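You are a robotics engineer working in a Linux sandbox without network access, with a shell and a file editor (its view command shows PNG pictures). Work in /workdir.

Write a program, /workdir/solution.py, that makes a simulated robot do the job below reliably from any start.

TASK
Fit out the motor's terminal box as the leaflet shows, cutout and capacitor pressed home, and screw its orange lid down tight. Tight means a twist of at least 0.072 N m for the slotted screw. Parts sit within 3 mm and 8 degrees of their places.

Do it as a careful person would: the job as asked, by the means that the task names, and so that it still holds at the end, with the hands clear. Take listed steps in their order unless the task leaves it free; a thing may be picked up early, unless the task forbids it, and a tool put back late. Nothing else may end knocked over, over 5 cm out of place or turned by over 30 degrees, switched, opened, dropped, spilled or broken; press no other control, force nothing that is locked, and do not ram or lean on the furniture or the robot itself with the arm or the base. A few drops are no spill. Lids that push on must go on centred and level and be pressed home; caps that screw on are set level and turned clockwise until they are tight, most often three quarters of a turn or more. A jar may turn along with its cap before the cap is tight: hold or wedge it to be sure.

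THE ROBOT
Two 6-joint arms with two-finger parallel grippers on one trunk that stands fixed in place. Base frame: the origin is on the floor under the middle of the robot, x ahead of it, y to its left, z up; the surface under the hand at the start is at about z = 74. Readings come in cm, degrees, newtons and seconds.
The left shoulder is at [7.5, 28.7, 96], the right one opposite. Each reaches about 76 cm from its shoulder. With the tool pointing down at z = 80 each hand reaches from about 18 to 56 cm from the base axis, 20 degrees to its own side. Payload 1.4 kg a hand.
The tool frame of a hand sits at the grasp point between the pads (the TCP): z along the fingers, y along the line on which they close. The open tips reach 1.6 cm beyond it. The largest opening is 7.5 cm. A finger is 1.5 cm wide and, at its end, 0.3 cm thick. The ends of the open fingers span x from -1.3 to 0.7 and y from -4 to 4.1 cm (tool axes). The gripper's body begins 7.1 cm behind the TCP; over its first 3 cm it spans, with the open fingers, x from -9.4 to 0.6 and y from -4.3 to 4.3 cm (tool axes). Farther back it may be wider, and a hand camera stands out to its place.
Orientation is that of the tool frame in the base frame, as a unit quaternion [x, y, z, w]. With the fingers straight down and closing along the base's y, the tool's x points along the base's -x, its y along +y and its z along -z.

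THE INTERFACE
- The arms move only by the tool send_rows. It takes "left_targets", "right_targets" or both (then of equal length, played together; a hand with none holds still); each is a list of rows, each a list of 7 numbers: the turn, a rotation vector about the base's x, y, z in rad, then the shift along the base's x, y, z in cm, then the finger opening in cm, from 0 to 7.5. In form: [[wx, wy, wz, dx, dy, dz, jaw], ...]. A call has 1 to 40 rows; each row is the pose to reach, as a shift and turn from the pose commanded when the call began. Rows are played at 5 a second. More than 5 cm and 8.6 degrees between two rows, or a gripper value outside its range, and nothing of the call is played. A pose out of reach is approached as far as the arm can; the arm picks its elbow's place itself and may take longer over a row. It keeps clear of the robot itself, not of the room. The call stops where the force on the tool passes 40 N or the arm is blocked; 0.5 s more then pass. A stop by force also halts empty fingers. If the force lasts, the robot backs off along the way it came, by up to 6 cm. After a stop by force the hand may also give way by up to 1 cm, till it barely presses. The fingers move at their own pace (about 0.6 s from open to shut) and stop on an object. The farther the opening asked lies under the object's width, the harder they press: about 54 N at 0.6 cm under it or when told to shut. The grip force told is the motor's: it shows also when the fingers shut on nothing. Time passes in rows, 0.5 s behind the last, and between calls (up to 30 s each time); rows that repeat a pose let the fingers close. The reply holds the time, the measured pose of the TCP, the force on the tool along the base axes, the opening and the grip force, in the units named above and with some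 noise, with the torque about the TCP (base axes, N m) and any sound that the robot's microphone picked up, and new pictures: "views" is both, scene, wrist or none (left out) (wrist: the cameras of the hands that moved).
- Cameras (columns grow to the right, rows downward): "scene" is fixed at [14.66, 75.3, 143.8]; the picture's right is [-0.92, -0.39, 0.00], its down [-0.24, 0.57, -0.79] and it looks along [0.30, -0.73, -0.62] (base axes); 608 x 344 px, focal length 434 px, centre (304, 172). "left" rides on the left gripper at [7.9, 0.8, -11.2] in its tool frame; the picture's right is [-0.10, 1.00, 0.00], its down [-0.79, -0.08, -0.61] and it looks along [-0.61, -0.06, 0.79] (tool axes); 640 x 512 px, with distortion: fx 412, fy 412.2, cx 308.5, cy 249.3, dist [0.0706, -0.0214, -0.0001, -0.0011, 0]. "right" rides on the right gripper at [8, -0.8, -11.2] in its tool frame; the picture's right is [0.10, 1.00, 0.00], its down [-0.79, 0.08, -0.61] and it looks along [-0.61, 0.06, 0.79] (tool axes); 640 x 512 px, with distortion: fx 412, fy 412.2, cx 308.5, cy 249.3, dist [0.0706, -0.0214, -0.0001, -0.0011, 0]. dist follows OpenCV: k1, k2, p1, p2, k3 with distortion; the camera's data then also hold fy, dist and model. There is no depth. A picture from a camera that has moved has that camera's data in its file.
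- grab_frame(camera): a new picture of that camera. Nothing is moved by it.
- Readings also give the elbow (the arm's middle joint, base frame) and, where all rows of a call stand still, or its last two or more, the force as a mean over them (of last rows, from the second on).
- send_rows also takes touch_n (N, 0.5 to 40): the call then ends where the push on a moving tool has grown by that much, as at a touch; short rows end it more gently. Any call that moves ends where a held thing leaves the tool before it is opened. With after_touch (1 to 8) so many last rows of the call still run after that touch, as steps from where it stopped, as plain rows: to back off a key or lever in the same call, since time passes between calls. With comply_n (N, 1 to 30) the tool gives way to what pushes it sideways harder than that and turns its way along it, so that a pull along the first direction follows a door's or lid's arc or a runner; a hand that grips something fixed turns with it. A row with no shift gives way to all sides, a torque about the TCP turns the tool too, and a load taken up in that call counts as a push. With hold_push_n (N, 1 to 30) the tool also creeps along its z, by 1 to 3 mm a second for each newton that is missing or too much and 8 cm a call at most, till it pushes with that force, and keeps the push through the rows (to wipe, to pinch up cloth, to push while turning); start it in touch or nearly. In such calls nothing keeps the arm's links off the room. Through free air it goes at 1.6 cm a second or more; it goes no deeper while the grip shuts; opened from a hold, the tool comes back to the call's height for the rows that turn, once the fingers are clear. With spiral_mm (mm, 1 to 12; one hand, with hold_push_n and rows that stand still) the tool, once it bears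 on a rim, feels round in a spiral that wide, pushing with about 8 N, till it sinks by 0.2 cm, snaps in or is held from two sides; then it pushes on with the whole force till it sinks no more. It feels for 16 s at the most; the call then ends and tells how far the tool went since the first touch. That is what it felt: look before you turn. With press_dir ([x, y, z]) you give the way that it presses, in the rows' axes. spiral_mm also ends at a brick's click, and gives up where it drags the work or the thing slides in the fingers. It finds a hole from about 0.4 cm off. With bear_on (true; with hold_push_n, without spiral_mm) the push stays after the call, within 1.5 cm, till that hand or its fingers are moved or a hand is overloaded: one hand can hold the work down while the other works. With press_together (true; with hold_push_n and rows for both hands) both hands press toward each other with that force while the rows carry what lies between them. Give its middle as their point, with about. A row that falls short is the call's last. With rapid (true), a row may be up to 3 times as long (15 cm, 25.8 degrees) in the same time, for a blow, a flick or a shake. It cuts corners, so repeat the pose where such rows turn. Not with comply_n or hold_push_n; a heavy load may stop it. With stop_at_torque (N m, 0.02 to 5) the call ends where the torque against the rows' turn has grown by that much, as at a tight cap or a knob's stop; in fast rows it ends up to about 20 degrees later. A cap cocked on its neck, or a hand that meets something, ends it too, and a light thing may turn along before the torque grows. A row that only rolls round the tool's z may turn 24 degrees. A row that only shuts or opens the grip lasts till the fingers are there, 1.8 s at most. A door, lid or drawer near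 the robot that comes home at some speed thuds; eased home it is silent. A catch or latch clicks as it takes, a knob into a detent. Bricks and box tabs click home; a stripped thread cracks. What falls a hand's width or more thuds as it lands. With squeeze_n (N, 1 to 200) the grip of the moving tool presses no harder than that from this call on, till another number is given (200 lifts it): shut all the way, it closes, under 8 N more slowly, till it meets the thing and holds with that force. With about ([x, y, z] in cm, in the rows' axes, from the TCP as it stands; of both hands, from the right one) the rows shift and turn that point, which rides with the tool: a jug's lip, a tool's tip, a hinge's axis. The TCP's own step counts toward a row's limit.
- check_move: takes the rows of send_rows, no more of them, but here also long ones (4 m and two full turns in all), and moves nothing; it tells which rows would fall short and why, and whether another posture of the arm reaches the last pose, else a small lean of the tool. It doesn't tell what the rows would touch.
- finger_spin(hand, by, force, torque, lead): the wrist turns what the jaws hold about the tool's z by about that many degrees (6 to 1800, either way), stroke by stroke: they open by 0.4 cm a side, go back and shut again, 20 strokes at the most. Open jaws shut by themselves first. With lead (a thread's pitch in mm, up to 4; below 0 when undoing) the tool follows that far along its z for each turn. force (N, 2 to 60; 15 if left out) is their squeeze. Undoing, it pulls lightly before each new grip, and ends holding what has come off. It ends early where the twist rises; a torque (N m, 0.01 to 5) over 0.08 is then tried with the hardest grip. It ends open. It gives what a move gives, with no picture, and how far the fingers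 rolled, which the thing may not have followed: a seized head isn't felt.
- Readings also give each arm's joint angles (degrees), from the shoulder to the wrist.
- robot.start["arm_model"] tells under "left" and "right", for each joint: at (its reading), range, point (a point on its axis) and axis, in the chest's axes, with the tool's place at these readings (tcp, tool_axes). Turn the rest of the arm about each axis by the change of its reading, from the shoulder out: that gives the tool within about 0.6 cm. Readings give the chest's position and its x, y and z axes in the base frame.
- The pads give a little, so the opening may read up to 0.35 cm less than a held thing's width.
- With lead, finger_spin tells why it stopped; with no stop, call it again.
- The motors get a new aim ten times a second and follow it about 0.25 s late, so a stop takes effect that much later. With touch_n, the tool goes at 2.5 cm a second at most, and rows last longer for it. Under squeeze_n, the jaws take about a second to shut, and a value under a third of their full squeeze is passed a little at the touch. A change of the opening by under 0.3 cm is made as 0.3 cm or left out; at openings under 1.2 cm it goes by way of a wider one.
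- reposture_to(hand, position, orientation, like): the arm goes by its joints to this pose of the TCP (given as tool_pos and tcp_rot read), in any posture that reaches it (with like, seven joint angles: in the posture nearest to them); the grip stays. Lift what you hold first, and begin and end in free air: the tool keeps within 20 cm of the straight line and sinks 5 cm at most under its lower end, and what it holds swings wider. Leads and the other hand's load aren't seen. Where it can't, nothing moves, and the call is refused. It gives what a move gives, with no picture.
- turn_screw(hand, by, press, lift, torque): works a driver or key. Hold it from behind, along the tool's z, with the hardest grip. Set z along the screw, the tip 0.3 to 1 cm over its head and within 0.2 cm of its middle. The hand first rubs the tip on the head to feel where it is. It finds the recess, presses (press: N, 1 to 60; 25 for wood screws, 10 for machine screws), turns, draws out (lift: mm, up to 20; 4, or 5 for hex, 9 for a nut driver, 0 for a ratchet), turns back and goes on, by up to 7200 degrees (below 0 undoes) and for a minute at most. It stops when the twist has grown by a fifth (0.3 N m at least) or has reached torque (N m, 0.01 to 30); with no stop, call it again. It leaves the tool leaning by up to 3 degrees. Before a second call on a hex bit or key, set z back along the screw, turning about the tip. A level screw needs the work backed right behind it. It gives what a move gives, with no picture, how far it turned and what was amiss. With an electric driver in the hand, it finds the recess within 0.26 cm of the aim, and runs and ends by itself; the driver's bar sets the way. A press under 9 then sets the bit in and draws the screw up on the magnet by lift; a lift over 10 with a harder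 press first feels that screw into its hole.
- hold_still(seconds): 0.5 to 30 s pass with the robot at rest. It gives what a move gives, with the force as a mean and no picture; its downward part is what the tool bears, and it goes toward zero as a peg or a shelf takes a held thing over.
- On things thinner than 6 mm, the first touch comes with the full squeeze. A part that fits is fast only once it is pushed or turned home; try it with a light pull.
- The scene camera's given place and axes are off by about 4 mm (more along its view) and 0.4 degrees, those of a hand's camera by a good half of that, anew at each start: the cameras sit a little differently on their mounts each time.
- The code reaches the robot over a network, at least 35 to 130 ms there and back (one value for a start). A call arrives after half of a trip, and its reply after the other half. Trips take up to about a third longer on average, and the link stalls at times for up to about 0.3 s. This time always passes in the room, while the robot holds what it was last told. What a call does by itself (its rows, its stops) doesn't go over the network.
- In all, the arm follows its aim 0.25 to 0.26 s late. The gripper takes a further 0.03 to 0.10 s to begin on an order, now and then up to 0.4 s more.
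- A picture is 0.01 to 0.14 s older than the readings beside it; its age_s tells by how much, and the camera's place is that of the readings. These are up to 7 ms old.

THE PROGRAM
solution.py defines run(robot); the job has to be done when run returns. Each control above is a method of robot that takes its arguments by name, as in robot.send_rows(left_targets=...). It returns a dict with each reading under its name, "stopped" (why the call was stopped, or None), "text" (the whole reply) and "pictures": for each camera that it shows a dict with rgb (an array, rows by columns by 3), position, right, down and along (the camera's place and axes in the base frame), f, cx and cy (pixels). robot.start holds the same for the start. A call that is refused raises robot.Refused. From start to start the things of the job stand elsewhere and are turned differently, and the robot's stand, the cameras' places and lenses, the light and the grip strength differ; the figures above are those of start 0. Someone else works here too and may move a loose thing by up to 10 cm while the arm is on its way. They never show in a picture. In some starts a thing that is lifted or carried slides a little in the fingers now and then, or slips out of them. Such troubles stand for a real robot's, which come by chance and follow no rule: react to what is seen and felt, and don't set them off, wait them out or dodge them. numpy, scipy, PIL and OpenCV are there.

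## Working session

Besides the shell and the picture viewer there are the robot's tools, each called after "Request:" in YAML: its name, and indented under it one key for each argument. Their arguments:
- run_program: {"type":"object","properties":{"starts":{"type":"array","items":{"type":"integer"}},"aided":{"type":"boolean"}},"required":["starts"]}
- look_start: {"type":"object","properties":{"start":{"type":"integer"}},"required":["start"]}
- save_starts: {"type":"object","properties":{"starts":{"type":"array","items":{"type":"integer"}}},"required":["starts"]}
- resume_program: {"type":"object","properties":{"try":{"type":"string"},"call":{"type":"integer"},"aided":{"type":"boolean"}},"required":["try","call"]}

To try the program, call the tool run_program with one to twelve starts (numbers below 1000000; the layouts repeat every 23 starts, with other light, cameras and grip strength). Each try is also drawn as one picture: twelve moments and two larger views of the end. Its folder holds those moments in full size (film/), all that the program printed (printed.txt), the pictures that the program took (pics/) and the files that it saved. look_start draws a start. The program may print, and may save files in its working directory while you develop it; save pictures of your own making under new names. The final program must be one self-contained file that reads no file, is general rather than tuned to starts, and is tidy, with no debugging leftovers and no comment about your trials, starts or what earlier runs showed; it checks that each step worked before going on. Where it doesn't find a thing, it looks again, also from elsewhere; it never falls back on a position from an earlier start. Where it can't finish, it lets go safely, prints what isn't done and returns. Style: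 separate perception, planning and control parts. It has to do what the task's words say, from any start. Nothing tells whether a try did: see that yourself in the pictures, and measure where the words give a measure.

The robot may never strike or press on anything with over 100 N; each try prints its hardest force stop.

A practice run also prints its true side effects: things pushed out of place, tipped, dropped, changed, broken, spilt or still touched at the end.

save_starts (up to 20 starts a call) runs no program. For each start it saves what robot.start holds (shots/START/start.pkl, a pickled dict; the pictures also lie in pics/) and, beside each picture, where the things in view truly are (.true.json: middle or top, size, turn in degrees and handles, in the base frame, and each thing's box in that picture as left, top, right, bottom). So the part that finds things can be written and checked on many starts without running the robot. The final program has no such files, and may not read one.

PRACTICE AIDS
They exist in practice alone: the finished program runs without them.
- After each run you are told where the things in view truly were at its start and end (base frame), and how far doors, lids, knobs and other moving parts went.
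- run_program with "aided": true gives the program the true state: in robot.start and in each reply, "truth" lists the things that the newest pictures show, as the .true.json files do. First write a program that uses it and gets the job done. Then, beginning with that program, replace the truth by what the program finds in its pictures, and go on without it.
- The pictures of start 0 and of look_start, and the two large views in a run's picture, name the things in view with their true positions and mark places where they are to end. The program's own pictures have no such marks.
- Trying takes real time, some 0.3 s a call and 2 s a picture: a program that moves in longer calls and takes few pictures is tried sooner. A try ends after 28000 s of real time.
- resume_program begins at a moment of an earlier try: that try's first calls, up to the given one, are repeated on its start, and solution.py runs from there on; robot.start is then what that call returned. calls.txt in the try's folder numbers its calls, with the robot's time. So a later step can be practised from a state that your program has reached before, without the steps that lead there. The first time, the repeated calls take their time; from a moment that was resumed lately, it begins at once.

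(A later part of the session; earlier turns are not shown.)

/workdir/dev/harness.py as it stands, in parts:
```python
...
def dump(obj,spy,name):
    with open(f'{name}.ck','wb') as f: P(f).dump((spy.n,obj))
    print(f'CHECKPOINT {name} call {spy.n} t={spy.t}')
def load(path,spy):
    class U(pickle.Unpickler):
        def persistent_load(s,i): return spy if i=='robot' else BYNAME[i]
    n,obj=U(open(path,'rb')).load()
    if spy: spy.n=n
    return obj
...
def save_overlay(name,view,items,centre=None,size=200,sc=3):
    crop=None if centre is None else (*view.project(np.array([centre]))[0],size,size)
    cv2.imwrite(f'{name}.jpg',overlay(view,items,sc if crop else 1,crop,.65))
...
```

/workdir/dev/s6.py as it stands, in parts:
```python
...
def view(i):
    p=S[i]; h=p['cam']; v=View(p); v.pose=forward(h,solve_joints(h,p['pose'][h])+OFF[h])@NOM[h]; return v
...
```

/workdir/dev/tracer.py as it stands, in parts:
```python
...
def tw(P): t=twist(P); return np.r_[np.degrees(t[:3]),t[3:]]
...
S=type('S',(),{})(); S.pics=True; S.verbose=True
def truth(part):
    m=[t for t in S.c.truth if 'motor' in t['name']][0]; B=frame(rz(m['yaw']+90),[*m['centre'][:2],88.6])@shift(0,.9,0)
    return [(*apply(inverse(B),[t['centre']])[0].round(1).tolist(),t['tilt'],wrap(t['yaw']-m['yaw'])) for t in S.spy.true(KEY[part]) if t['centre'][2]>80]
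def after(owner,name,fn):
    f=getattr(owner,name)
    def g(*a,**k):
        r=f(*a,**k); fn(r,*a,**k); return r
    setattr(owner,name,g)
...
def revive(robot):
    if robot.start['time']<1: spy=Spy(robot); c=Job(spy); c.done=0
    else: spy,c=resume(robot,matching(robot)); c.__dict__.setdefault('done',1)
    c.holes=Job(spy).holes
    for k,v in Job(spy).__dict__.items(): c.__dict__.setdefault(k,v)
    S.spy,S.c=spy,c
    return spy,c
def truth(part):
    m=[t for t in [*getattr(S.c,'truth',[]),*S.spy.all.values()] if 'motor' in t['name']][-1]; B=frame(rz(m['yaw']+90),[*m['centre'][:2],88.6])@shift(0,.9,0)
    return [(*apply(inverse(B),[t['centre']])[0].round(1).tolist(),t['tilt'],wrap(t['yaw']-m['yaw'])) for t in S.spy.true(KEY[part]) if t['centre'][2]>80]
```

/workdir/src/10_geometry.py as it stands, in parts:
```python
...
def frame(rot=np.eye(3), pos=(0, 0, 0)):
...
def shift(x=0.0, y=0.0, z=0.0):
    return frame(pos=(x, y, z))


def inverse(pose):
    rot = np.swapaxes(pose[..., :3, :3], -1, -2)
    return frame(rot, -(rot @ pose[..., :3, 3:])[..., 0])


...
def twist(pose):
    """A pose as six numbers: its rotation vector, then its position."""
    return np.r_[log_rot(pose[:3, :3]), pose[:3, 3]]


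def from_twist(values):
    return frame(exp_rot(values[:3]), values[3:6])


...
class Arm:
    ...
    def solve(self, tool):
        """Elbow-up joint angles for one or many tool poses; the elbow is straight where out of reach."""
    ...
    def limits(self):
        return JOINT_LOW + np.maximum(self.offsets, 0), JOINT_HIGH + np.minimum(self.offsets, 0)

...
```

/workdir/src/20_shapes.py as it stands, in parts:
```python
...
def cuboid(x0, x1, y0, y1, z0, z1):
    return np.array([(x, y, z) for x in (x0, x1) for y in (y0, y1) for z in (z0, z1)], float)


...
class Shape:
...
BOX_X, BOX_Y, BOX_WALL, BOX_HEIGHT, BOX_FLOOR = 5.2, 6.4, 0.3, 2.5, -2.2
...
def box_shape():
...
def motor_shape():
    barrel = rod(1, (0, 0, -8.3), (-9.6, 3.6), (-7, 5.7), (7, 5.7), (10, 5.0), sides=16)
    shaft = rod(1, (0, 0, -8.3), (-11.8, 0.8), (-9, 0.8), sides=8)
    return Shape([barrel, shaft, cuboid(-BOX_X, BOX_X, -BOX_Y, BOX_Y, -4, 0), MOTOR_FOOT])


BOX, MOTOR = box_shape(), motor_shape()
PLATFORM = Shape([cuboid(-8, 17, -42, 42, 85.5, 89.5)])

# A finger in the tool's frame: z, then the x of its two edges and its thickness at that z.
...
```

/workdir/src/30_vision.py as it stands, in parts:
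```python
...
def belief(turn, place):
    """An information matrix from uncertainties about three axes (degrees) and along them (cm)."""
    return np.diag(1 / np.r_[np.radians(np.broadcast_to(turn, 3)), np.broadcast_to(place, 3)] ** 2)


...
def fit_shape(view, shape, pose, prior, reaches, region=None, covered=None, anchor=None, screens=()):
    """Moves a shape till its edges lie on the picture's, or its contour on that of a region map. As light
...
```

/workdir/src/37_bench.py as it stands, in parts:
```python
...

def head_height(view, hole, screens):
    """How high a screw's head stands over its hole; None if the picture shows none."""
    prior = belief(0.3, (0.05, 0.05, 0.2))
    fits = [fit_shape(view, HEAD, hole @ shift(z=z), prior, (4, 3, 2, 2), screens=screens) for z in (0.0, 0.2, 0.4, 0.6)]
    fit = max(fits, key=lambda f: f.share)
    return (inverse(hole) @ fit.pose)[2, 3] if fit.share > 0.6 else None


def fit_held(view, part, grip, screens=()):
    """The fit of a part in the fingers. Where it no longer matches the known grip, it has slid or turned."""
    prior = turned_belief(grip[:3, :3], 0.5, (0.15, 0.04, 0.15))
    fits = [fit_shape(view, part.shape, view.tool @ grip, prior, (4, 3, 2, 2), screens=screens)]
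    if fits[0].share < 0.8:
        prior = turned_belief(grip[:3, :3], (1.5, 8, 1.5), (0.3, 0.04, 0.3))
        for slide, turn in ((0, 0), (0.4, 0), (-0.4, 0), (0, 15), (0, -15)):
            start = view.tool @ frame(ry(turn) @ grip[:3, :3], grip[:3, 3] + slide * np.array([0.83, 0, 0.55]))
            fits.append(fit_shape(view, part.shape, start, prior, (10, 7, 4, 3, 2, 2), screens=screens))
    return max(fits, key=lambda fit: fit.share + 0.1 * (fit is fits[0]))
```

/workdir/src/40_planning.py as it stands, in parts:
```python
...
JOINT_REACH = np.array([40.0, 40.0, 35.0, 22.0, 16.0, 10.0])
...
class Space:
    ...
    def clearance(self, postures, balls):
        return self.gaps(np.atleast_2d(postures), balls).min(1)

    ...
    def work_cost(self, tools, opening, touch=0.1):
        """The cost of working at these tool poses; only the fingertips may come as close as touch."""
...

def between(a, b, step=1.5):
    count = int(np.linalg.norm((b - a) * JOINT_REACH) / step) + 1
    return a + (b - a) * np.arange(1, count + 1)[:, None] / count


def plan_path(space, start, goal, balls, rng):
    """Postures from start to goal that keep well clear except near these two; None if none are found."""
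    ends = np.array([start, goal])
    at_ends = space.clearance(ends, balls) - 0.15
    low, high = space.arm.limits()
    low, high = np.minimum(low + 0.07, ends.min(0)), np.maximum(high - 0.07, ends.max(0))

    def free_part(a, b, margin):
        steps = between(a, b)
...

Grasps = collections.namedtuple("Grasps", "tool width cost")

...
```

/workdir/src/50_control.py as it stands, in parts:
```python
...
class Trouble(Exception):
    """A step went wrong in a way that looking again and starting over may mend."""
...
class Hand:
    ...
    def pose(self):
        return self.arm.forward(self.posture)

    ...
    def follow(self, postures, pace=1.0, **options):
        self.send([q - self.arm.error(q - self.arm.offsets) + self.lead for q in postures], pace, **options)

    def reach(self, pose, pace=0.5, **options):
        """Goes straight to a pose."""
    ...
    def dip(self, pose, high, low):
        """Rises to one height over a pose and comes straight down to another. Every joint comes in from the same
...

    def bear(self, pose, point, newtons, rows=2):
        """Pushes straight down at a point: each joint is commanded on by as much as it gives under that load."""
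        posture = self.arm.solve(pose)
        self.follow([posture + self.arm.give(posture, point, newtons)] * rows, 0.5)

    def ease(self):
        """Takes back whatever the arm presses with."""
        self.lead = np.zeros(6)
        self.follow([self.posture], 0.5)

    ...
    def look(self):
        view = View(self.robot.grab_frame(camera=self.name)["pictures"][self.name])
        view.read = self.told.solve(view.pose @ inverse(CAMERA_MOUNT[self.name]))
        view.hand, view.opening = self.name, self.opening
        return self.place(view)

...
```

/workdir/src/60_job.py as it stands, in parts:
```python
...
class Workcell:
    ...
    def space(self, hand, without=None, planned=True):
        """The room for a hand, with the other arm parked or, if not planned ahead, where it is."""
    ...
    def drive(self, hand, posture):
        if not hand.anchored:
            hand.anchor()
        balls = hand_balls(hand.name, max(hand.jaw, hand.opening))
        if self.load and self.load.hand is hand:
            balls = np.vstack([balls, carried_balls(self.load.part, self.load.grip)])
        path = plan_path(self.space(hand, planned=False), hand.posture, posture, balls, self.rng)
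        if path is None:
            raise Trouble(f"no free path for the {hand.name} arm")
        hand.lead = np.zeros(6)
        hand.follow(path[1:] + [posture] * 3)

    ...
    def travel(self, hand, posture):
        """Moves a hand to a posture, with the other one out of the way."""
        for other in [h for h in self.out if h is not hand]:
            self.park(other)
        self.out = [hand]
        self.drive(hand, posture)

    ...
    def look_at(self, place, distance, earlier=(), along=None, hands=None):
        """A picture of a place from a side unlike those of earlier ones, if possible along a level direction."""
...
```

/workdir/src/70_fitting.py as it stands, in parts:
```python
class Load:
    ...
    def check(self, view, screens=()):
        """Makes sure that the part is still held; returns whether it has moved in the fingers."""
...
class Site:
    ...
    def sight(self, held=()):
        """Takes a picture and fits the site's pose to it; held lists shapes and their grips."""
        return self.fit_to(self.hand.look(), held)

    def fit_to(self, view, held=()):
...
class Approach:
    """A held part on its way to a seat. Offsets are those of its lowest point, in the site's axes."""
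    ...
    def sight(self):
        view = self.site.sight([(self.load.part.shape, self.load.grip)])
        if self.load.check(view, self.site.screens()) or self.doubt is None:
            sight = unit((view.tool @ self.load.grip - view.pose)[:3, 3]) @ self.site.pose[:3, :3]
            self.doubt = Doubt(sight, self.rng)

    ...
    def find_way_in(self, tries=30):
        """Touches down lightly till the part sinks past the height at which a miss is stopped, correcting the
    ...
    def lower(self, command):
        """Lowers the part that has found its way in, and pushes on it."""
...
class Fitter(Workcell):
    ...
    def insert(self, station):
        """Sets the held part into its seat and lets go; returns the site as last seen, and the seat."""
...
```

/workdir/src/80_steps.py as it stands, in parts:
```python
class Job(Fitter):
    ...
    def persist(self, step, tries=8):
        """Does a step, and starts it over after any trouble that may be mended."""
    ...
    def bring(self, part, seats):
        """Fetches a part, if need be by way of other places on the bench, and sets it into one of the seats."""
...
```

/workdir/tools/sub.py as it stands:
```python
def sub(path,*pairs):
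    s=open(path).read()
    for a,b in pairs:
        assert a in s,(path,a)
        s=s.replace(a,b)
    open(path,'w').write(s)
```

```bash
cd /workdir; cat src/70_fitting.py src/80_steps.py
```

```text
class Load:
    """A part in a hand: its grip is its pose in the tool's frame."""

    def __init__(self, hand, part, grip, width):
        self.hand, self.part, self.grip, self.width = hand, part, grip, width

    def felt(self):
        return -0.36 < self.hand.opening - self.width < 0.25

    def check(self, view, screens=()):
        """Makes sure that the part is still held; returns whether it has moved in the fingers."""
        fit = fit_held(view, self.part, self.grip, screens)
        if not self.felt() or fit.share < 0.45:
            raise Trouble(f"the {self.part.name} is not in the fingers as it should be")
        before = view.tool @ self.grip
        ends = np.array([self.part.low, self.part.high])
        moved = np.abs(view.project(ends, fit.pose) - view.project(ends, before)).max() > 2.0
        if moved:
            self.grip = inverse(view.tool) @ fit.pose
        return moved


class Site:
    """The box, or the lid once it is on, as one arm's camera last saw it, with the parts that are in it."""

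    def __init__(self, hand, pose, placed):
        self.hand, self.pose = hand, pose
        self.shape = LID.shape if any(part is LID for part, _ in placed) else BOX
        self.parts = [(part.shape, seat) for part, seat in placed if self.shape is BOX]

    def screens(self):
        return [(shape, self.pose @ seat) for shape, seat in self.parts + [(self.shape, np.eye(4))]]

    def sight(self, held=()):
        """Takes a picture and fits the site's pose to it; held lists shapes and their grips."""
        return self.fit_to(self.hand.look(), held)

    def fit_to(self, view, held=()):
        screens = self.screens()[:-1] + [(shape, view.tool @ grip) for shape, grip in held]
        start = best_shift(view, self.shape, self.pose, 1.2, screens)
        self.fit = fit_shape(view, self.shape, start, belief(0.7, 0.5), (7, 5, 3, 2, 2), screens=screens)
        if self.fit.share < 0.45 or self.fit.count < 25:
            raise Trouble("the box does not look as expected")
        self.pose = self.fit.pose
        return view


class Approach:
    """A held part on its way to a seat. Offsets are those of its lowest point, in the site's axes."""

    def __init__(self, load, site, seat, rng):
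        self.load, self.hand, self.site, self.seat, self.rng = load, load.hand, site, seat, rng
        self.seating, self.doubt = SEATINGS[load.part], None

    def tool(self, offset):
        return self.site.pose @ shift(*offset) @ self.seat @ inverse(self.load.grip)

    def offset(self):
        foot = [self.load.part.low * Z]
        return (apply(inverse(self.site.pose) @ self.hand.pose @ self.load.grip, foot) - apply(self.seat, foot))[0]

    def sight(self):
        view = self.site.sight([(self.load.part.shape, self.load.grip)])
        if self.load.check(view, self.site.screens()) or self.doubt is None:
            sight = unit((view.tool @ self.load.grip - view.pose)[:3, 3]) @ self.site.pose[:3, :3]
            self.doubt = Doubt(sight, self.rng)

    def shake_in(self):
        """Pushes straight down on a part that is part of the way in, and rocks it a little."""
        for newtons in (3, 6):
            here = self.offset()
            for sway in (0.25 * X, -0.25 * X, 0.25 * Y, -0.25 * Y, 0 * Z):
                self.hand.bear(self.tool(here + sway - 0.3 * Z), (self.site.pose @ self.seat)[:3, 3], newtons, 1)
            if self.offset()[2] < self.seating.inside - 0.25:
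                break
        self.sight()

    def find_way_in(self, tries=30):
        """Touches down lightly till the part sinks past the height at which a miss is stopped, correcting the
        command each time by a share of the miss that the camera saw. Returns the command for the seat."""
        seating, entry = self.seating, max(self.seating.ledges)
        self.hand.reach(self.tool((0, 0, entry + 0.7)), 0.3)
        self.sight()
        aim, doubt = np.zeros(3), None
        for count in range(tries):
            if doubt is not self.doubt:
                doubt, command, since = self.doubt, self.tool(aim), count
            command[2, 3] = self.tool(aim)[2, 3]
            self.hand.dip(command, *((entry + 0.7, min(seating.ledges) - 0.65) if count > since else (entry + 1, entry + 0.5)))
            self.sight()
            if seating.inside <= (self.offset() - aim)[2] < entry - 0.2:
                self.shake_in()
            last, miss = aim, self.offset() - aim
            if miss[2] < seating.inside and abs(miss[1]) < seating.slack * (1 + count / 10):
                return command
            if miss[2] >= seating.inside and count > since:
                self.doubt.stopped_at(self.offset(), seating.ledges)
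                aim = self.doubt.aim(self.rng)
            command[:3, 3] += self.site.pose[:3, :3] @ (aim - last - max(0.4, 1 / (1 + 0.4 * (count - since))) * miss)
        raise Trouble(f"the {self.load.part.name} does not go in")

    def lower(self, command):
        """Lowers the part that has found its way in, and pushes on it."""
        if self.seating.push:
            heights = np.arange(min(self.seating.ledges) - 0.65, -0.1, -0.3)
            self.hand.follow([self.hand.arm.solve(shift(z=z) @ command) for z in (*heights, -0.1)])
        for newtons in np.arange(3, self.seating.push + 1, 3):
            if not self.hand.snapped:
                self.hand.bear(shift(z=-0.1) @ command, (self.site.pose @ self.seat)[:3, 3], newtons)
        self.hand.ease()


class Driver:
    """Turns one screw home with the fingertips, stroke by stroke."""

    def __init__(self, site, hole, tools):
        self.site, self.hand, self.hole, self.tools = site, site.hand, hole, tools
        self.commands, self.sure = None, 0

    def miss(self):
        """How far the fingertips are from where a stroke begins."""
        return (apply(self.hand.pose, [TIP_Z * Z]) - apply(self.site.pose @ self.tools[0], [TIP_Z * Z]))[0]

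    def take_hold(self):
        """Comes down around the head and shuts the fingers on it; the camera checks the first landings."""
        hand = self.hand
        for count in range(8):
            hand.dip(self.commands[0], STROKE_LIFT, -STROKE_PRESS)
            if self.sure < 2 or np.linalg.norm(self.miss()[:2]) > 0.15:
                self.site.sight()
                miss = self.miss()
                self.commands[:, :2, 3] -= (0.8 if count == self.sure == 0 else 0.5) * miss[:2]
                self.commands[:, 2, 3] = (self.site.pose @ self.tools)[:, 2, 3]
                self.sure = self.sure + 1 if np.linalg.norm(miss[:2]) < 0.12 else 0
                if np.linalg.norm(miss[:2]) > 0.2:
                    continue
            hand.set_jaw(0)
            if 0.6 < hand.opening < 1.1:
                return
            self.sure = 0
            hand.set_jaw(STROKE_OPENING)
        raise Trouble("a screw's head cannot be gripped")

    def stroke(self):
        """One turn and the way back; returns the degrees turned and whether the twist ended the turn."""
        hand, tight = self.hand, False
        self.take_hold()
        postures, began = hand.arm.solve(shift(z=-STROKE_PRESS) @ self.commands), hand.pose
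        try:
            hand.follow([*postures[1:], postures[-1]], stop_at_torque=TIGHT_TORQUE)
        except Stopped as stop:
            tight, self.sure = "torque" in str(stop), min(self.sure, 1)
        reached = int(np.argmin(np.linalg.norm(postures - hand.posture, axis=1)))
        turned = angle_between(began, self.commands[0]) * 0 + 5.0 * reached if hand.opening > 0.6 else 0.0
        hand.set_jaw(STROKE_OPENING)
        hand.follow(hand.arm.solve(shift(z=STROKE_LIFT) @ self.commands[[reached, *range(reached, -1, -1)]]))
        return turned, tight and turned < 45

    def tighten(self, degrees):
        """Strokes till the twist has stopped two of them in a row; False if these degrees don't lead to that."""
        self.site.sight()
        self.commands, stops = self.site.pose @ self.tools, 0
        while degrees > 0 and stops < 2:
            turned, tight = self.stroke()
            degrees, stops = degrees - max(turned, 30), stops + 1 if tight else 0
        return stops == 2


class Fitter(Workcell):
    """Takes the parts from the bench and puts them into their places."""

    def pick(self, thing, move):
        hand, part = self.hands[move.hand], thing.part
        hand.jaw = min(move.width + BENCH_SPARE, FULL_OPENING)
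        self.travel(hand, hand.arm.solve(shift(z=BENCH_RISE) @ thing.pose @ move.tool))
        pose = find_again(hand.look(), thing)
        if pose is None:
            raise Trouble(f"the {part.name} is no longer where it was")
        hand.settle(shift(z=0.8) @ pose @ move.tool, (0.1, 0.1, 0.3), 3)
        hand.reach(shift(z=-0.35 * (part is SCREW)) @ pose @ move.tool, 0.3)
        hand.set_jaw(0)
        grip = inverse(move.tool)
        grip[[0, 2], 3] = (inverse(hand.pose) @ pose)[[0, 2], 3]
        self.load = Load(hand, part, grip, move.width)
        if not self.load.felt():
            self.let_go(BENCH_RISE, BENCH_SPARE)
            raise Trouble(f"the fingers did not close on the {part.name} as they should")
        self.loose.remove(thing)
        hand.reach(shift(z=BENCH_RISE) @ hand.pose)
        hand.rest()
        view = hand.look()
        self.load.grip = inverse(view.tool) @ fit_held(view, part, grip).pose
        self.load.check(view)

    def let_go(self, rise, spare):
        hand, width = self.load.hand, max(self.load.width, self.load.hand.opening)
        hand.set_jaw(width + spare)
        self.load = None
        hand.reach(shift(z=rise) @ hand.pose, 0.3)
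        hand.rest()

    def put_down(self, station):
        """Sets the held part down on the bench."""
        load, hand = self.load, self.load.hand
        self.travel(hand, hand.arm.solve(shift(z=station.rise) @ station.pose @ inverse(load.grip)))
        with contextlib.suppress(Trouble):
            load.check(hand.look())
        if not load.felt():
            raise Trouble(f"the {load.part.name} has slipped out of the fingers")
        hand.reach(shift(z=-0.7) @ station.pose @ inverse(load.grip), 0.15)
        hand.ease()
        rest = int(np.argmax([rest[2, :3] @ station.pose[2, :3] for rest in load.part.rests]))
        self.loose.append(Thing(load.part, rest, hand.pose @ load.grip))
        self.let_go(station.rise, station.spare)

    def site(self, hand):
        return Site(hand, self.box, self.placed)

    def insert(self, station):
        """Sets the held part into its seat and lets go; returns the site as last seen, and the seat."""
        load, seating = self.load, SEATINGS[self.load.part]
        seat = shift(z=-seating.release) @ inverse(self.box) @ station.pose
        approach = Approach(load, self.site(load.hand), seat, self.rng)
        self.travel(load.hand, load.hand.arm.solve(approach.tool(seating.above * Z)))
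        approach.sight()
        load.hand.snapped = False
        approach.lower(approach.find_way_in())
        self.let_go(station.rise, station.spare)
        return approach.site, seat

    def press_home(self, part, seat):
        """Presses on a part's top with the fingertips, harder and harder till it is heard to snap."""
        opening, sunk = (1.4, 0.25) if part is CAPACITOR else (0.0, 0.0)
        top = seat[:3, 3] + (part.high - sunk) * Z
        plan = plan_press([self.space(hand) for hand in self.usable], self.box @ shift(*top), HARDEST_PRESS, opening)
        if plan is None:
            raise Missing(f"the {part.name} cannot be reached for pressing")
        hand, tool = self.hands[plan[0]], inverse(self.box) @ plan[1]
        hand.jaw, hand.snapped, site = opening, False, self.site(hand)
        self.travel(hand, hand.arm.solve(shift(z=3) @ self.box @ tool))
        site.sight()
        hand.settle(shift(z=0.9) @ site.pose @ tool, (0.08, 0.08, 0.2), 3)
        hand.reach(shift(z=-0.25) @ site.pose @ tool, 0.15)
        with contextlib.suppress(Stopped):
            for newtons in np.arange(4, HARDEST_PRESS + 1, 3):
                if not hand.snapped:
                    hand.bear(shift(z=-0.25) @ site.pose @ tool, apply(site.pose, [top])[0], newtons)
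        hand.follow([hand.arm.solve(site.pose @ tool)], 0.5)
        hand.reach(shift(z=3) @ site.pose @ tool, 0.3)
        return hand.snapped

    def plan(self, thing, seats):
        """The first move that brings a loose part towards one of the seats."""
        part, seating = thing.part, SEATINGS[thing.part]
        spare, touch = {LID: (1.2, 0.1), SCREW: (0.7, 0.0)}.get(part, (0.5, 0.1))
        goals = [Station(self.box @ shift(z=seating.release) @ s, spare, seating.above - seating.release, touch) for s in seats]
        spaces = [self.space(hand, thing) for hand in self.usable]
        stops = functools.partial(bench_stops, part, range(thing.rest + 1), spaces[0], self.clutter, self.box)
        for self.clutter.slack in (0.0, 0.7, 1.5, 30.0):
            moves = plan_moves(part, on_bench(part, thing.pose), goals, stops, spaces)
            if moves:
                return moves[0]
        raise Missing(f"there is no way to bring the {part.name} to its place")

    def recover(self):
        """After trouble: lifts the hand clear and, if it still holds a part, sets that down on the bench."""
        for hand in self.out:
            with contextlib.suppress(Stopped):
                hand.lead = np.zeros(6)
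                hand.reach(shift(z=np.clip(RIM_Z + 5 - hand.pose[2, 3], 0, 3)) @ hand.pose, 0.3)
                hand.rest()
        load = self.load
        if load and load.hand.opening > 0.25:
            space, grasp = self.space(load.hand), Grasps(inverse(load.grip)[None], np.array([load.width]), [0])
            stops = bench_stops(load.part, range(len(load.part.rests)), space, self.clutter, self.box)
            costs = [stop.costs(space, grasp, True)[0] + 3 * (stop.pose[2, 2] < 0.9) for stop in stops]
            self.put_down(stops[int(np.argmin(costs))])
        elif load:
            self.lost.append(load.hand.pose[:3, 3])
            self.load = None


class Job(Fitter):
    """The leaflet's steps, each tried till it is seen to have worked."""

    def __init__(self, robot):
        super().__init__(robot)
        self.holes = [frame(pos=hole + LID_PLATE * Z) for hole in HOLES]

    def persist(self, step, tries=8):
        """Does a step, and starts it over after any trouble that may be mended."""
        for attempt in range(tries):
            try:
                if attempt:
                    self.recover()
                return step()
            except Trouble as trouble:
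                if isinstance(trouble, Missing) or attempt == tries - 1:
                    raise
                print(f"Trying again: {trouble}.")

    def bring(self, part, seats):
        """Fetches a part, if need be by way of other places on the bench, and sets it into one of the seats."""
        for _ in range(5):
            thing = self.locate(part)
            move = self.plan(thing, seats)
            try:
                self.pick(thing, move)
                if move.final:
                    return self.insert(move.target)
                self.put_down(move.target)
            finally:
                self.clutter.slack = 0.0
        raise Trouble(f"the {part.name} does not get any nearer to its place")

    def seated(self, part, site, seat):
        """The pose of a part in its seat's frame, from a picture by the hand that set it and then from elsewhere."""
        views = [site.sight([])]
        for _ in range(3):
            pose = find_seated(views[-1], part, site.pose @ seat, site.screens())
            if pose is not None and np.linalg.norm((pose - site.pose @ seat)[:3, 3]) < 0.3:
                return inverse(site.pose @ seat) @ pose
            views.append(self.look_at((self.box @ seat)[:3, 3], 18, views))
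            site = self.site(self.hands[views[-1].hand])
            site.fit_to(views[-1])
        self.lost.append(self.box[:3, 3])
        raise Trouble(f"the {part.name} is not in its place")

    def install(self, part):
        site, seat = self.bring(part, part.seats)
        snapped = site.hand.snapped
        self.seated(part, site, seat)
        self.placed.append((part, seat))
        return seat, snapped

    def fit(self, part):
        seat, snapped = self.persist(functools.partial(self.install, part))

        def press():
            if not self.press_home(part, seat):
                raise Trouble(f"the {part.name} has not snapped home")

        if SEATINGS[part].snaps and not snapped:
            self.persist(press, 4)

    def start_screw(self):
        free = [hole for hole in self.holes if not any(np.allclose(hole[:2, 3], seat[:2, 3]) for _, seat in self.placed)]
        site, seat = self.bring(SCREW, [hole @ turn for hole in free for turn in SCREW.seats])
        self.seated(SCREW, site, seat @ shift(z=SCREW_STANDS))
        self.placed.append((SCREW, seat @ shift(z=SCREW_STANDS)))

    def tighten(self, hole):
        others = [(part, seat) for part, seat in self.placed if not np.allclose(hole[:2, 3], seat[:2, 3])]
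        everything, self.placed = self.placed, others
        plan = plan_strokes([self.space(hand) for hand in self.usable], (self.box @ hole)[:3, 3])
        self.placed = everything
        if plan is None:
            raise Missing("a screw cannot be reached for turning")
        hand = self.hands[plan[0]]
        hand.jaw = STROKE_OPENING
        self.travel(hand, hand.arm.solve(shift(z=STROKE_LIFT + 1) @ plan[1][0]))
        driver = Driver(self.site(hand), hole, inverse(self.box) @ plan[1])
        if not driver.tighten(1.4 * 360 * (SCREW_STANDS - SCREW_SEATED) / THREAD_PITCH):
            raise Trouble("a screw does not get tight")
        hand.reach(shift(z=1.5) @ hand.pose)

    def steps(self):
        yield "looking over the bench", lambda: (self.persist(self.survey, 3), self.map_bench(list(PARTS) + [SCREW] * 3))
        for part in FITTINGS + (LID,):
            yield f"fitting the {part.name}", functools.partial(self.fit, part)
        for number in range(len(self.holes)):
            yield f"setting screw {number + 1}", functools.partial(self.persist, self.start_screw)
        for number in (0, 3, 1, 2):
            yield f"tightening screw {number + 1}", functools.partial(self.persist, lambda n=number: self.tighten(self.holes[n]), 4)
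```

```bash
cd /workdir; cat dev/lib.py dev/harness.py dev/tracer.py dev/exp21.py dev/exp23.py dev/plantest.py dev/showmap.py
```

```text
import glob,sys
sys.path[:0]=['/workdir/tools','/workdir/dev']
for _f in sorted(glob.glob('/workdir/src/*.py')): exec(compile(open(_f).read(),_f,'exec'))
np.set_printoptions(precision=2,suppress=True,linewidth=170)
def overlay(view,items,sc=2,crop=None,gamma=1):
    im=cv2.resize((255*(view.rgb[...,::-1]/255.)**gamma).astype(np.uint8),None,fx=sc,fy=sc,interpolation=cv2.INTER_CUBIC)
    for k,(shape,pose) in enumerate(items):
        s=silhouette(view,shape,pose); eye=(inverse(pose)@view.pose)[:3,3]
        if len(shape.edges): s=np.vstack([s,shape.edges[~shape.hides(shape.edges[:,:3],eye)]])
        for u in (view.project(s[:,:3],pose)+.5)*sc-.5:
            if np.abs(u).max()<1e4: cv2.circle(im,tuple(int(v) for v in (u*16).round()),10,[(0,255,0),(255,255,0),(255,0,255)][k%3],-1,cv2.LINE_AA,4)
    if crop is not None:
        u,v,w,h=crop; u=int(np.clip(u-w//2,0,view.size[0]-w)); v=int(np.clip(v-h//2,0,view.size[1]-h))
        im=im[int(v*sc):int((v+h)*sc),int(u*sc):int((u+w)*sc)]
    return im
import lib, pickle, io, os, time, json
from lib import *
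class Spy:
    """wraps the robot: counts calls, logs replies, keeps the truth"""
    def __init__(s,robot,n=0):
        s.r=robot; s.start=robot.start; s.n=n; s.log=[]; s.Refused=robot.Refused; s.truth=robot.start.get('truth'); s.t=robot.start.get('time',0); s.last=robot.start; s.tag=''; s.all={}
    def __getattr__(s,k):
        f=getattr(s.r,k)
        def call(**kw):
            r=f(**kw); s.n+=1
            if r.get('pictures') and 'truth' in r: s.truth=r['truth']; s.all.update({(t['name'],tuple(np.round(t['centre']))):t for t in s.truth})
            s.t=r.get('time',s.t); s.last=r
            extra=note(r)
            if extra and k!='grab_frame': print(f'  [{s.n} t={s.t}] {extra[:260]}')
            q={a:b for a,b in r.items() if a not in ('pictures','truth')}
            s.log.append((s.n,k,kw,q,s.tag))
            return r
        return call
    def save(s): pickle.dump(s.log,open('spy.pkl','wb'))
    def true(s,name): return [t for t in s.truth or [] if name in t['name']]
def note(r):
    return ' | '.join(l for l in r['text'].split('\n') if l.strip() and not any(l.startswith(p) for p in ('time:','left_','right_','chest','stops so far','left joints','right joints')))
BYNAME={p.name:p for p in PARTS}
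class P(pickle.Pickler):
    def persistent_id(s,o): return 'robot' if isinstance(o,Spy) else o.name if isinstance(o,Part) else None
def dump(obj,spy,name):
    with open(f'{name}.ck','wb') as f: P(f).dump((spy.n,obj))
    print(f'CHECKPOINT {name} call {spy.n} t={spy.t}')
def load(path,spy):
    class U(pickle.Unpickler):
        def persistent_load(s,i): return spy if i=='robot' else BYNAME[i]
    n,obj=U(open(path,'rb')).load()
    if spy: spy.n=n
    return obj
def spylog(run):
    L=pickle.load(open(f'/workdir/runs/{run}/spy.pkl','rb'))
    for e in L:
        for p in e[3].get('pictures',{}).values(): p['rgb']=cv2.imdecode(p['rgb'],1)
    return L
def save_overlay(name,view,items,centre=None,size=200,sc=3):
    crop=None if centre is None else (*view.project(np.array([centre]))[0],size,size)
    cv2.imwrite(f'{name}.jpg',overlay(view,items,sc if crop else 1,crop,.65))
def true_box(spy):
    m=spy.true('motor')[0]; return frame(rz(m['yaw']+90),[*m['centre'][:2],88.6])@shift(0,.9,0)
def resume(robot,path):
    spy=Spy(robot); c=load(path,spy)
    for h in c.hands.values(): h.take(spy.start)
    return spy,c
def checkpoints():
    import glob,re
    out=[]
    for p in sorted(glob.glob('/workdir/runs/*/printed.txt'),reverse=True):
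        if int(p.split('/')[-2][:3])>=53:
            for name,n,t in re.findall(r'CHECKPOINT (\S+) call (\d+) t=([\d.]+)',open(p).read()):
                if os.path.exists(p[:-11]+name+'.ck'): out.append((p.split('/')[-2],name,int(n),float(t)))
    return out
def surveyed(n):
    r=[c for c in checkpoints() if c[0].endswith(f'_start{n}') and c[1]=='survey'][0]; return load(f'/workdir/runs/{r[0]}/survey.ck',None)
def matching(robot):
    for r,name,n,t in sorted(checkpoints(),key=lambda c:abs(c[3]-robot.start['time']))[:6]:
        c=load(f'/workdir/runs/{r}/{name}.ck',None)
        if all(np.allclose(h.reply[k+'_tool_pos'],robot.start[k+'_tool_pos'],atol=.4) for k,h in c.hands.items()): return f'/workdir/runs/{r}/{name}.ck'
from harness import *
import traceback
def tw(P): t=twist(P); return np.r_[np.degrees(t[:3]),t[3:]]
def lean(P): return int(np.degrees(np.arccos(-P[2,2]))*(1 if P[2,0]>0 else -1))
KEY={BLOCK:'block',CUTOUT:'cutout',CAPACITOR:'capac',GROMMET:'grommet',LID:'lid',SCREW:'slotted'}
S=type('S',(),{})(); S.pics=True; S.verbose=True
def truth(part):
    m=[t for t in S.c.truth if 'motor' in t['name']][0]; B=frame(rz(m['yaw']+90),[*m['centre'][:2],88.6])@shift(0,.9,0)
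    return [(*apply(inverse(B),[t['centre']])[0].round(1).tolist(),t['tilt'],wrap(t['yaw']-m['yaw'])) for t in S.spy.true(KEY[part]) if t['centre'][2]>80]
def after(owner,name,fn):
    f=getattr(owner,name)
    def g(*a,**k):
        r=f(*a,**k); fn(r,*a,**k); return r
    setattr(owner,name,g)
def keep(r,h): S.view=r
after(Hand,'look',keep)
def on_sight(r,A):
    v=S.view; f=fit_held(v,A.load.part,A.load.grip,A.site.screens())
    if S.verbose: print(f'  {S.spy.n} aim',getattr(S,'aim',0),'off',A.offset(),f'site {A.site.fit.share:.2f} part {f.share:.2f}',(inverse(v.tool)@f.pose)[[0,2],3],*truth(A.load.part)[-1:])
    if S.pics: save_overlay(f'{S.spy.n}_{KEY[A.load.part]}',v,[(A.site.shape,A.site.pose),(A.load.part.shape,v.tool@A.load.grip)],(v.tool@A.load.grip)[:3,3],200,2)
after(Approach,'sight',on_sight)
after(Doubt,'aim',lambda r,*a:setattr(S,'aim',r))
after(Hand,'bear',lambda r,h,p,pt,n,rows=2:S.verbose and rows==2 and print(f'  bear {n}',(h.pose-p)[:3,3],h.force))
def on_again(r,v,t):
    print(' again',None if r is None else tw(inverse(t.pose)@r)[2:])
    if S.pics: save_overlay(f'{S.spy.n}_pre',v,[(t.part.shape,t.pose if r is None else r)],t.pose[:3,3],200,2)
after(lib,'find_again',on_again)
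def on_pick(r,c,t,mv):
    print(f'picked {t.part.name} {mv.hand} w{mv.width} lean {lean(t.pose@mv.tool)}/{lean(mv.target.pose@mv.tool)} cost {mv.cost:.1f}',inverse(mv.tool)[:3,3],c.load.grip[:3,3],c.load.hand.opening)
    if S.pics: save_overlay(f'{S.spy.n}_held',S.view,[(t.part.shape,S.view.tool@c.load.grip)],(S.view.tool@c.load.grip)[:3,3],200,2)
after(Fitter,'pick',on_pick)
def revive(robot):
    if robot.start['time']<1: spy=Spy(robot); c=Job(spy); c.done=0
    else: spy,c=resume(robot,matching(robot)); c.__dict__.setdefault('done',1)
    c.holes=Job(spy).holes
    for k,v in Job(spy).__dict__.items(): c.__dict__.setdefault(k,v)
    S.spy,S.c=spy,c
    return spy,c
def truth(part):
    m=[t for t in [*getattr(S.c,'truth',[]),*S.spy.all.values()] if 'motor' in t['name']][-1]; B=frame(rz(m['yaw']+90),[*m['centre'][:2],88.6])@shift(0,.9,0)
    return [(*apply(inverse(B),[t['centre']])[0].round(1).tolist(),t['tilt'],wrap(t['yaw']-m['yaw'])) for t in S.spy.true(KEY[part]) if t['centre'][2]>80]
from tracer import *
after(Job,'seated',lambda r,c,p,s,seat:print('seated',p.name,tw(r),truth(p)))
def run(robot):
    try:
        spy,c=revive(robot,'/workdir/runs/046_start6/done_capac.ck'); c.placed[2]=(CAPACITOR,CAPACITOR.seats[0])
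        for k,(name,step) in enumerate(list(c.steps())[4:7]): S.verbose=k>0; step(); dump(c,spy,f'step{k+4}')
    except Exception: traceback.print_exc(limit=-3)
from tracer import *
def audit(spy,c):
    T=[t for t in spy.all.values() if any(k in t['name'] for k in ('terminal block','cutout','capacitor','grommet','box lid','slotted screw'))]
    bad=[]
    for th in c.loose:
        d=[np.linalg.norm(np.array(t['centre'][:2])-th.pose[:2,3]) if KEY[th.part] in t['name'] else 99 for t in T]
        if d and min(d)<1.5: T.pop(int(np.argmin(d)))
        else: bad.append((KEY[th.part],th.pose[:2,3].round(),round(th.score,2)))
    print('WRONG',bad,'MISSED',[(t['name'],t['centre'][:2]) for t in T],len(c.loose))
def run(robot):
    try:
        spy=Spy(robot); c=Job(spy); S.spy,S.c=spy,c; c.sag=1
        next(c.steps())[1](); c.truth=list(spy.all.values()); dump(c,spy,'survey'); spy.truth=c.truth
        print(tw(inverse(true_box(spy))@c.box)[2:5],[h.name for h in c.usable],[sum(bool(f) for v,f in c.sightings.items() if v.hand==h) for h in HANDS],len(c.views)); audit(spy,c)
    except Exception: traceback.print_exc(limit=-3)
from harness import *
lean=lambda P:int(np.degrees(np.arccos(-P[2,2]))*(1 if P[2,0]>0 else -1))
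if __name__=='__main__':
  for s in eval(sys.argv[1]):
    c=surveyed(s); out=[]; t0=time.time(); holes=list(c.holes)
    for th in sorted(c.loose,key=lambda t:PARTS.index(t.part)):
        part=th.part; seats=[h@t for h in holes for t in SCREW.seats] if part is SCREW else part.seats; tag=part.name.split()[-1][:3]
        try:
            mv=c.plan(th,seats)
            if not mv.final or c.clutter.slack or mv.cost>14: out.append(f"{tag}:{mv.hand[0]}{'' if mv.final else '*'}{lean(th.pose@mv.tool)} c{mv.cost:.0f}"+(f' s{c.clutter.slack}' if c.clutter.slack else ''))
        except Missing: out.append(tag+f':NONE{th.pose[:2,3].round()}')
        c.loose.remove(th); c.clutter.slack=0
        if part is SCREW: holes.pop(0)
        else: c.placed.append((part,part.seats[0]))
    print(s,f'{time.time()-t0:.0f}s',' | '.join(out),flush=True)
from harness import *
from sheet import sheet
def mapimg(c,sc=4):
    K=c.clutter; H=(K.field==0).sum(2); im=np.zeros(H.shape+(3,),np.uint8); im[K.top]=(90,110,130); im[K.bare>0]=(150,190,210)
    im[H>0]=cv2.applyColorMap((H*9).astype(np.uint8),cv2.COLORMAP_JET)[H>0]; im[K.known]=im[K.known]//2+60
    im=cv2.resize(im[::-1,::-1],None,fx=sc,fy=sc,interpolation=cv2.INTER_NEAREST); n=len(H)
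    px=lambda p:(int((n-.5-(p[1]-K.cells[0,0,1]))*sc),int((n-.5-(p[0]-K.cells[0,0,0]))*sc))
    for t in getattr(c,'truth',[]):
        r=cv2.boxPoints(((0,0),tuple(t['size'][:2]),t['yaw']))+t['centre'][:2]; cv2.polylines(im,[np.array([px(p) for p in r])],True,(255,255,255) if any(k in t['name'] for k in('leaflet','driver','motor')) else (0,0,0),1)
    for b in ARM_BASE.values(): cv2.circle(im,px(b),5,(0,255,0),-1)
    return im
if __name__=='__main__': sheet([mapimg(surveyed(s)) for s in eval(sys.argv[1])],'tmp/a.png',3)
```

```bash
cd /workdir; cat tools/sub.py; python - <<'E'
import sys; sys.path.insert(0,'tools')
from sub import sub
sub('src/20_shapes.py',
('''BOX, MOTOR = box_shape(), motor_shape()
''','''BOX, MOTOR = box_shape(), motor_shape()
WALLS = Shape([cuboid(-BOX_X, BOX_X, -BOX_Y, BOX_Y, -BOX_HEIGHT, 0)], [], 0.1)
'''))
s=open('src/40_planning.py').read()
a=s.index('def plan_path'); b=s.index('Grasps = collections')
s=s[:a]+'''class Route:
    """The search for postures from start to goal that keep a margin, except near these two."""

    def __init__(self, space, start, goal, balls, margin, rng):
        self.space, self.balls, self.margin, self.rng = space, balls, margin, rng
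        self.ends = np.array([start, goal])
        self.at_ends = space.clearance(self.ends, balls) - 0.15

    def free_count(self, steps):
        """How many of these postures are free before the first that is not."""
        away = np.linalg.norm((steps[:, None] - self.ends) * JOINT_REACH, axis=2)
        need = np.minimum(self.margin, (self.at_ends + 0.06 * self.margin * away).min(1))
        for begin in range(0, len(steps), 12):
            blocked = self.space.clearance(steps[begin : begin + 12], self.balls) < need[begin : begin + 12]
            if blocked.any():
                return begin + blocked.argmax()
        return len(steps)

    def grow(self, tree, target):
        """Extends a tree of paths towards a posture; returns the share of the way that it got."""
        path = min(tree, key=lambda p: np.linalg.norm((p[-1] - target) * JOINT_REACH))
        steps = between(path[-1], target)
        count = self.free_count(steps)
        if count:
            tree.append(np.vstack([path, steps if count == len(steps) else steps[: count * 2 // 3 + 1]]))
        return count / len(steps)

    def straightened(self, path):
        """A path with as few detours of any joint as random short cuts leave."""
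        for _ in range(80):
            i, j = np.sort(np.clip(self.rng.integers(-5, len(path) + 5, 2), 0, len(path) - 1))
            joints = self.rng.random(6) < self.rng.choice([0.3, 0.7, 1.0])
            if j - i > 2 and joints.any():
                cut = resampled(np.where(joints, np.linspace(path[i], path[j], j - i + 1), path[i : j + 1]), 1.5)
                if self.free_count(cut) == len(cut):
                    path = np.vstack([path[:i], cut, path[j + 1 :]])
        return path

    def find(self, rounds):
        trees = [[end[None]] for end in self.ends]
        if self.grow(trees[0], self.ends[1]) == 1:
            return self.ends
        low, high = self.space.arm.limits()
        low, high = np.minimum(low + 0.07, self.ends.min(0)), np.maximum(high - 0.07, self.ends.max(0))
        for k in range(rounds):
            own, other, spread = trees[k % 2], trees[1 - k % 2], self.rng.choice([0.15, 0.4, 0.9])
            target = np.clip(self.ends[k % 2] + self.rng.normal(0, spread, 6) - (0, spread, 0, 0, 0, 0), low, high)
            if self.grow(own, target) > 0 and self.grow(other, own[-1][-1]) == 1:
                return resampled(self.straightened(np.vstack([trees[0][-1], trees[1][-1][-2::-1]])), 2.8)
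        return None


def plan_path(space, start, goal, balls, rng):
    for margin, rounds in ((3.0, 120), (1.8, 250), (0.9, 400)):
        path = Route(space, start, goal, balls, margin, rng).find(rounds)
        if path is not None:
            return path
    return None


'''+s[b:]
s=s.replace('''def between(a, b, step=1.5):
    count = int(np.linalg.norm((b - a) * JOINT_REACH) / step) + 1
    return a + (b - a) * np.arange(1, count + 1)[:, None] / count
''','''def resampled(path, step):
    """Postures at even steps along a path, with its two ends."""
    way = np.r_[0, np.cumsum(np.linalg.norm(np.diff(path, axis=0) * JOINT_REACH, axis=1))]
    at = np.linspace(0, way[-1], int(way[-1] / step) + 2)
    return np.stack([np.interp(at, way, angles) for angles in np.transpose(path)], 1)


def between(a, b):
    return resampled([a, b], 1.5)[1:]
''')
open('src/40_planning.py','w').write(s)
sub('src/60_job.py',("hand.follow(path[1:] + [posture] * 3)","hand.follow([*path[1:], posture, posture, posture])"))
sub('src/50_control.py',('''    def bear(self''','''    def land(self, pose, high, low, tries=6):
        """Dips over a pose till the readings say that the tool is right above it; returns the pose commanded."""
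        command = pose
        for count in range(tries):
            self.dip(command, high, low)
            miss = twist(inverse(self.pose) @ shift(z=low) @ pose)
            if np.linalg.norm(miss * (6, 6, 6, 1, 1, 0.4)) < 0.05 + 0.015 * count:
                break
            command = command @ from_twist(miss / (1 + 0.3 * count))
        return command

    def bear(self'''))
sub('src/37_bench.py',('''        for slide, turn in ((0, 0), (0.4, 0), (-0.4, 0), (0, 15), (0, -15)):
            start = view.tool @ frame(ry(turn) @ grip[:3, :3], grip[:3, 3] + slide * np.array([0.83, 0, 0.55]))
            fits.append(fit_shape(view, part.shape, start, prior, (10, 7, 4, 3, 2, 2), screens=screens))
''','''        slides = [shift(x, 0, z) for x in (-0.4, 0, 0.4) for z in (0, 0.4, 0.8)]
        for change in slides + [frame(ry(turn)) for turn in (-15, 15)]:
            fits.append(fit_shape(view, part.shape, view.tool @ change @ grip, prior, (10, 7, 4, 3, 2, 2), screens=screens))
'''),
('''def head_height(''','''def lid_on_box(view, lid):
    """The lid's pose in the box's frame, from a picture that shows a wall under it; None if it shows none."""
    prior, screens = belief(0.2, (0.1, 0.4, 0.05)), [(LID.shape, lid)]
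    fits = [fit_shape(view, WALLS, lid @ shift(y=y), prior, (6, 4, 3, 2, 2), screens=screens) for y in (0, -0.4, 0.4)]
    fit = max(fits, key=lambda f: f.count)
    return inverse(fit.pose) @ lid if fit.share > 0.6 and fit.information[4, 4] > 0.05**-2 else None


def head_height('''))
sub('src/70_fitting.py',('''class Driver:''','''class Covering(Approach):
    """The lid on its way onto the box. It hides the box, which is therefore sighted from beside it."""

    def lookouts(self, space):
        """Tool poses that show the box: on both sides of it where the arm can get there."""
        tools = np.array([self.tool((x, 0, self.seating.above)) for x in (-5.5, 5.5, -4, 4)])
        cost = sum(space.work_cost(shift(z=z) @ tools, self.load.width) for z in (0, 1))
        if not np.isfinite(cost).any():
            raise Trouble("the box cannot be seen past the lid")
        return tools[np.isfinite(cost)][:2]

    def aim_from(self, lookouts):
        poses = []
        for tool in lookouts:
            self.hand.reach(shift(z=1) @ tool)
            self.hand.dip(tool, 1, 0)
            self.sight()
            poses.append(self.site.pose)
        self.site.pose = poses[0] @ from_twist(twist(inverse(poses[0]) @ poses[-1]) / 2)
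        self.hand.reach(self.tool(self.seating.above * Z))

    def set_on(self, tool):
        """Brings the lid down where the tool has this pose, and sways it till its lips are between the walls."""
        command = self.hand.land(tool, 1.7, 0.8)
        if self.load.check(self.hand.look()):
            raise Trouble("the lid has slid in the fingers")
        self.hand.dip(command, 1.7, -0.3)
        if (self.hand.pose - tool)[2, 3] > self.seating.inside:
            for sway in (0.25, -0.25, 0):
                self.hand.reach(shift(*self.site.pose[:3, :3] @ (sway, 0, -0.5)) @ command, 0.2)


class Driver:'''),
('''        approach = Approach(load, self.site(load.hand), seat, self.rng)
        self.travel(load.hand, load.hand.arm.solve(approach.tool(seating.above * Z)))
        approach.sight()
        load.hand.snapped = False
        approach.lower(approach.find_way_in())
''','''        approach = (Covering if load.part is LID else Approach)(load, self.site(load.hand), seat, self.rng)
        self.travel(load.hand, load.hand.arm.solve(approach.tool(seating.above * Z)))
        load.hand.snapped = False
        approach.go_in(self.space(load.hand))
'''),
('''        self.hand.ease()


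class Covering''','''        self.hand.ease()

    def go_in(self, space):
        self.sight()
        self.lower(self.find_way_in())


class Covering'''),
('''(sway, 0, -0.5)) @ command, 0.2)
''','''(sway, 0, -0.5)) @ command, 0.2)

    def go_in(self, space):
        self.aim_from(self.lookouts(space))
        self.set_on(self.tool(0 * Z))
'''))
E
cat > dev/exp24.py <<'E'
from tracer import *
after(Hand,'dip',lambda r,h,p,hi,lo:print('  dip',lo,tw(inverse(shift(z=lo)@p)@h.pose),h.force))
after(Covering,'sight',lambda r,A:print('  site',tw(inverse(S.c.box)@A.site.pose),A.site.fit.count))
after(Covering,'set_on',lambda r,A,t:print('  on',tw(inverse(A.site.pose@A.seat)@A.hand.pose@A.load.grip)))
def run(robot):
    try:
        spy,c=revive(robot)
        site,seat=c.persist(lambda:c.bring(LID,LID.seats),3)
        c.placed.append((LID,seat)); dump(c,spy,'lid')
        views=[]
        for k in range(3):
            views.append(c.look_at(c.box[:3,3],20,views,c.box[:3,0])); v=views[-1]
            s=c.site(c.hands[v.hand]); s.fit_to(v); e=lid_on_box(v,s.pose)
            print('lid',tw(inverse(c.box)@s.pose),None if e is None else tw(e),truth(LID))
            save_overlay(f'side{k}',v,[(LID.shape,s.pose)]+([(WALLS,s.pose@inverse(e))] if e is not None else []))
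        c.side=views; dump(c,spy,'side')
    except Exception: traceback.print_exc(limit=-3)
E
sed -i 's/exp23/exp24/' solution.py; python dev/plantest.py '[4,1]'
```

```text
def sub(path,*pairs):
    s=open(path).read()
    for a,b in pairs:
        assert a in s,(path,a)
        s=s.replace(a,b)
    open(path,'w').write(s)
4 17s cut:l-50 c19 | cap:l*5 c16 | gro:l*-5 c12 | scr:r*-1 c16
1 14s cap:l*-35 c18 | gro:l*5 c9 | lid:r*-5 c12
```

Request:
resume_program:
  try: "053_start4"
  call: 63
  aided: true

```text
start 4: the program ran to its end; ended at 181 s after 22 calls; force stops 0; side effects: none; picture: runs/056_start4/film.png
truly, at the start (base frame, cm): terminal block middle [35.9, 6.1, 74.7], turned 180.0 degrees; cable grommet middle [33.9, -13.7, 74.9], turned -34.0 degrees; hooded box lid middle [53.6, -30.8, 75.7], turned -82.0 degrees; thermal cutout middle [61.4, 31.4, 74.9], turned 158.0 degrees; run capacitor middle [31.1, 30.4, 75.5], turned -16.0 degrees; slotted screw middle [33.1, -4.5, 74.3], turned -113.0 degrees; slotted screw middle [38.9, -8.4, 74.3], turned -95.0 degrees; slotted screw middle [33.6, -25.1, 74.4], turned 21.0 degrees; slotted screw middle [39.9, -4.0, 74.4], turned 22.0 degrees; open pump motor middle [50.5, -0.9, 81.3], turned -90.0 degrees; flat screwdriver middle [60.0, 23.2, 85.3], turned -86.0 degrees
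truly, at the end (base frame, cm): terminal block middle [35.9, 6.1, 74.7], turned 180.0 degrees; cable grommet middle [33.9, -13.7, 74.9], turned -34.0 degrees; hooded box lid middle [60.6, -30.2, 75.7], turned -83.0 degrees; run capacitor middle [31.1, 30.4, 75.5], turned -16.0 degrees; slotted screw middle [33.1, -4.5, 74.3], turned -113.0 degrees; slotted screw middle [38.9, -8.4, 74.3], turned -95.0 degrees; slotted screw middle [33.6, -25.1, 74.4], turned 21.0 degrees; slotted screw middle [39.9, -4.0, 74.4], turned 22.0 degrees; cross screwdriver middle [57.7, -45.5, 84.8], turned -107.0 degrees; blue wound pole middle [47.1, -45.0, 76.8], turned 0.0 degrees; blue wound pole middle [40.1, -45.0, 76.8], turned 0.0 degrees; yellow wound pole middle [47.1, -52.0, 76.8], turned 0.0 degrees; open pump motor middle [50.5, -0.9, 81.3], turned -90.0 degrees; insulating disc middle [57.5, -55.0, 74.9], turned -90.0 degrees; leaflet middle [80.4, -4.3, 87.3], turned -69.0 degrees; yellow wound pole middle [40.1, -52.0, 76.8], turned 0.0 degrees
 again None
Trying again: the lid is no longer where it was.
Traceback (most recent call last):
  File "/workdir/dev/exp24.py", line 8, in <lambda>
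    site,seat=c.persist(lambda:c.bring(LID,LID.seats),3)
                               ~~~~~~~^^^^^^^^^^^^^^^
  File "/workdir/src/80_steps.py", line 26, in bring
    move = self.plan(thing, seats)
  File "/workdir/src/70_fitting.py", line 304, in plan
    raise Missing(f"there is no way to bring the {part.name} to its place")
lib.Missing: there is no way to bring the lid to its place
```

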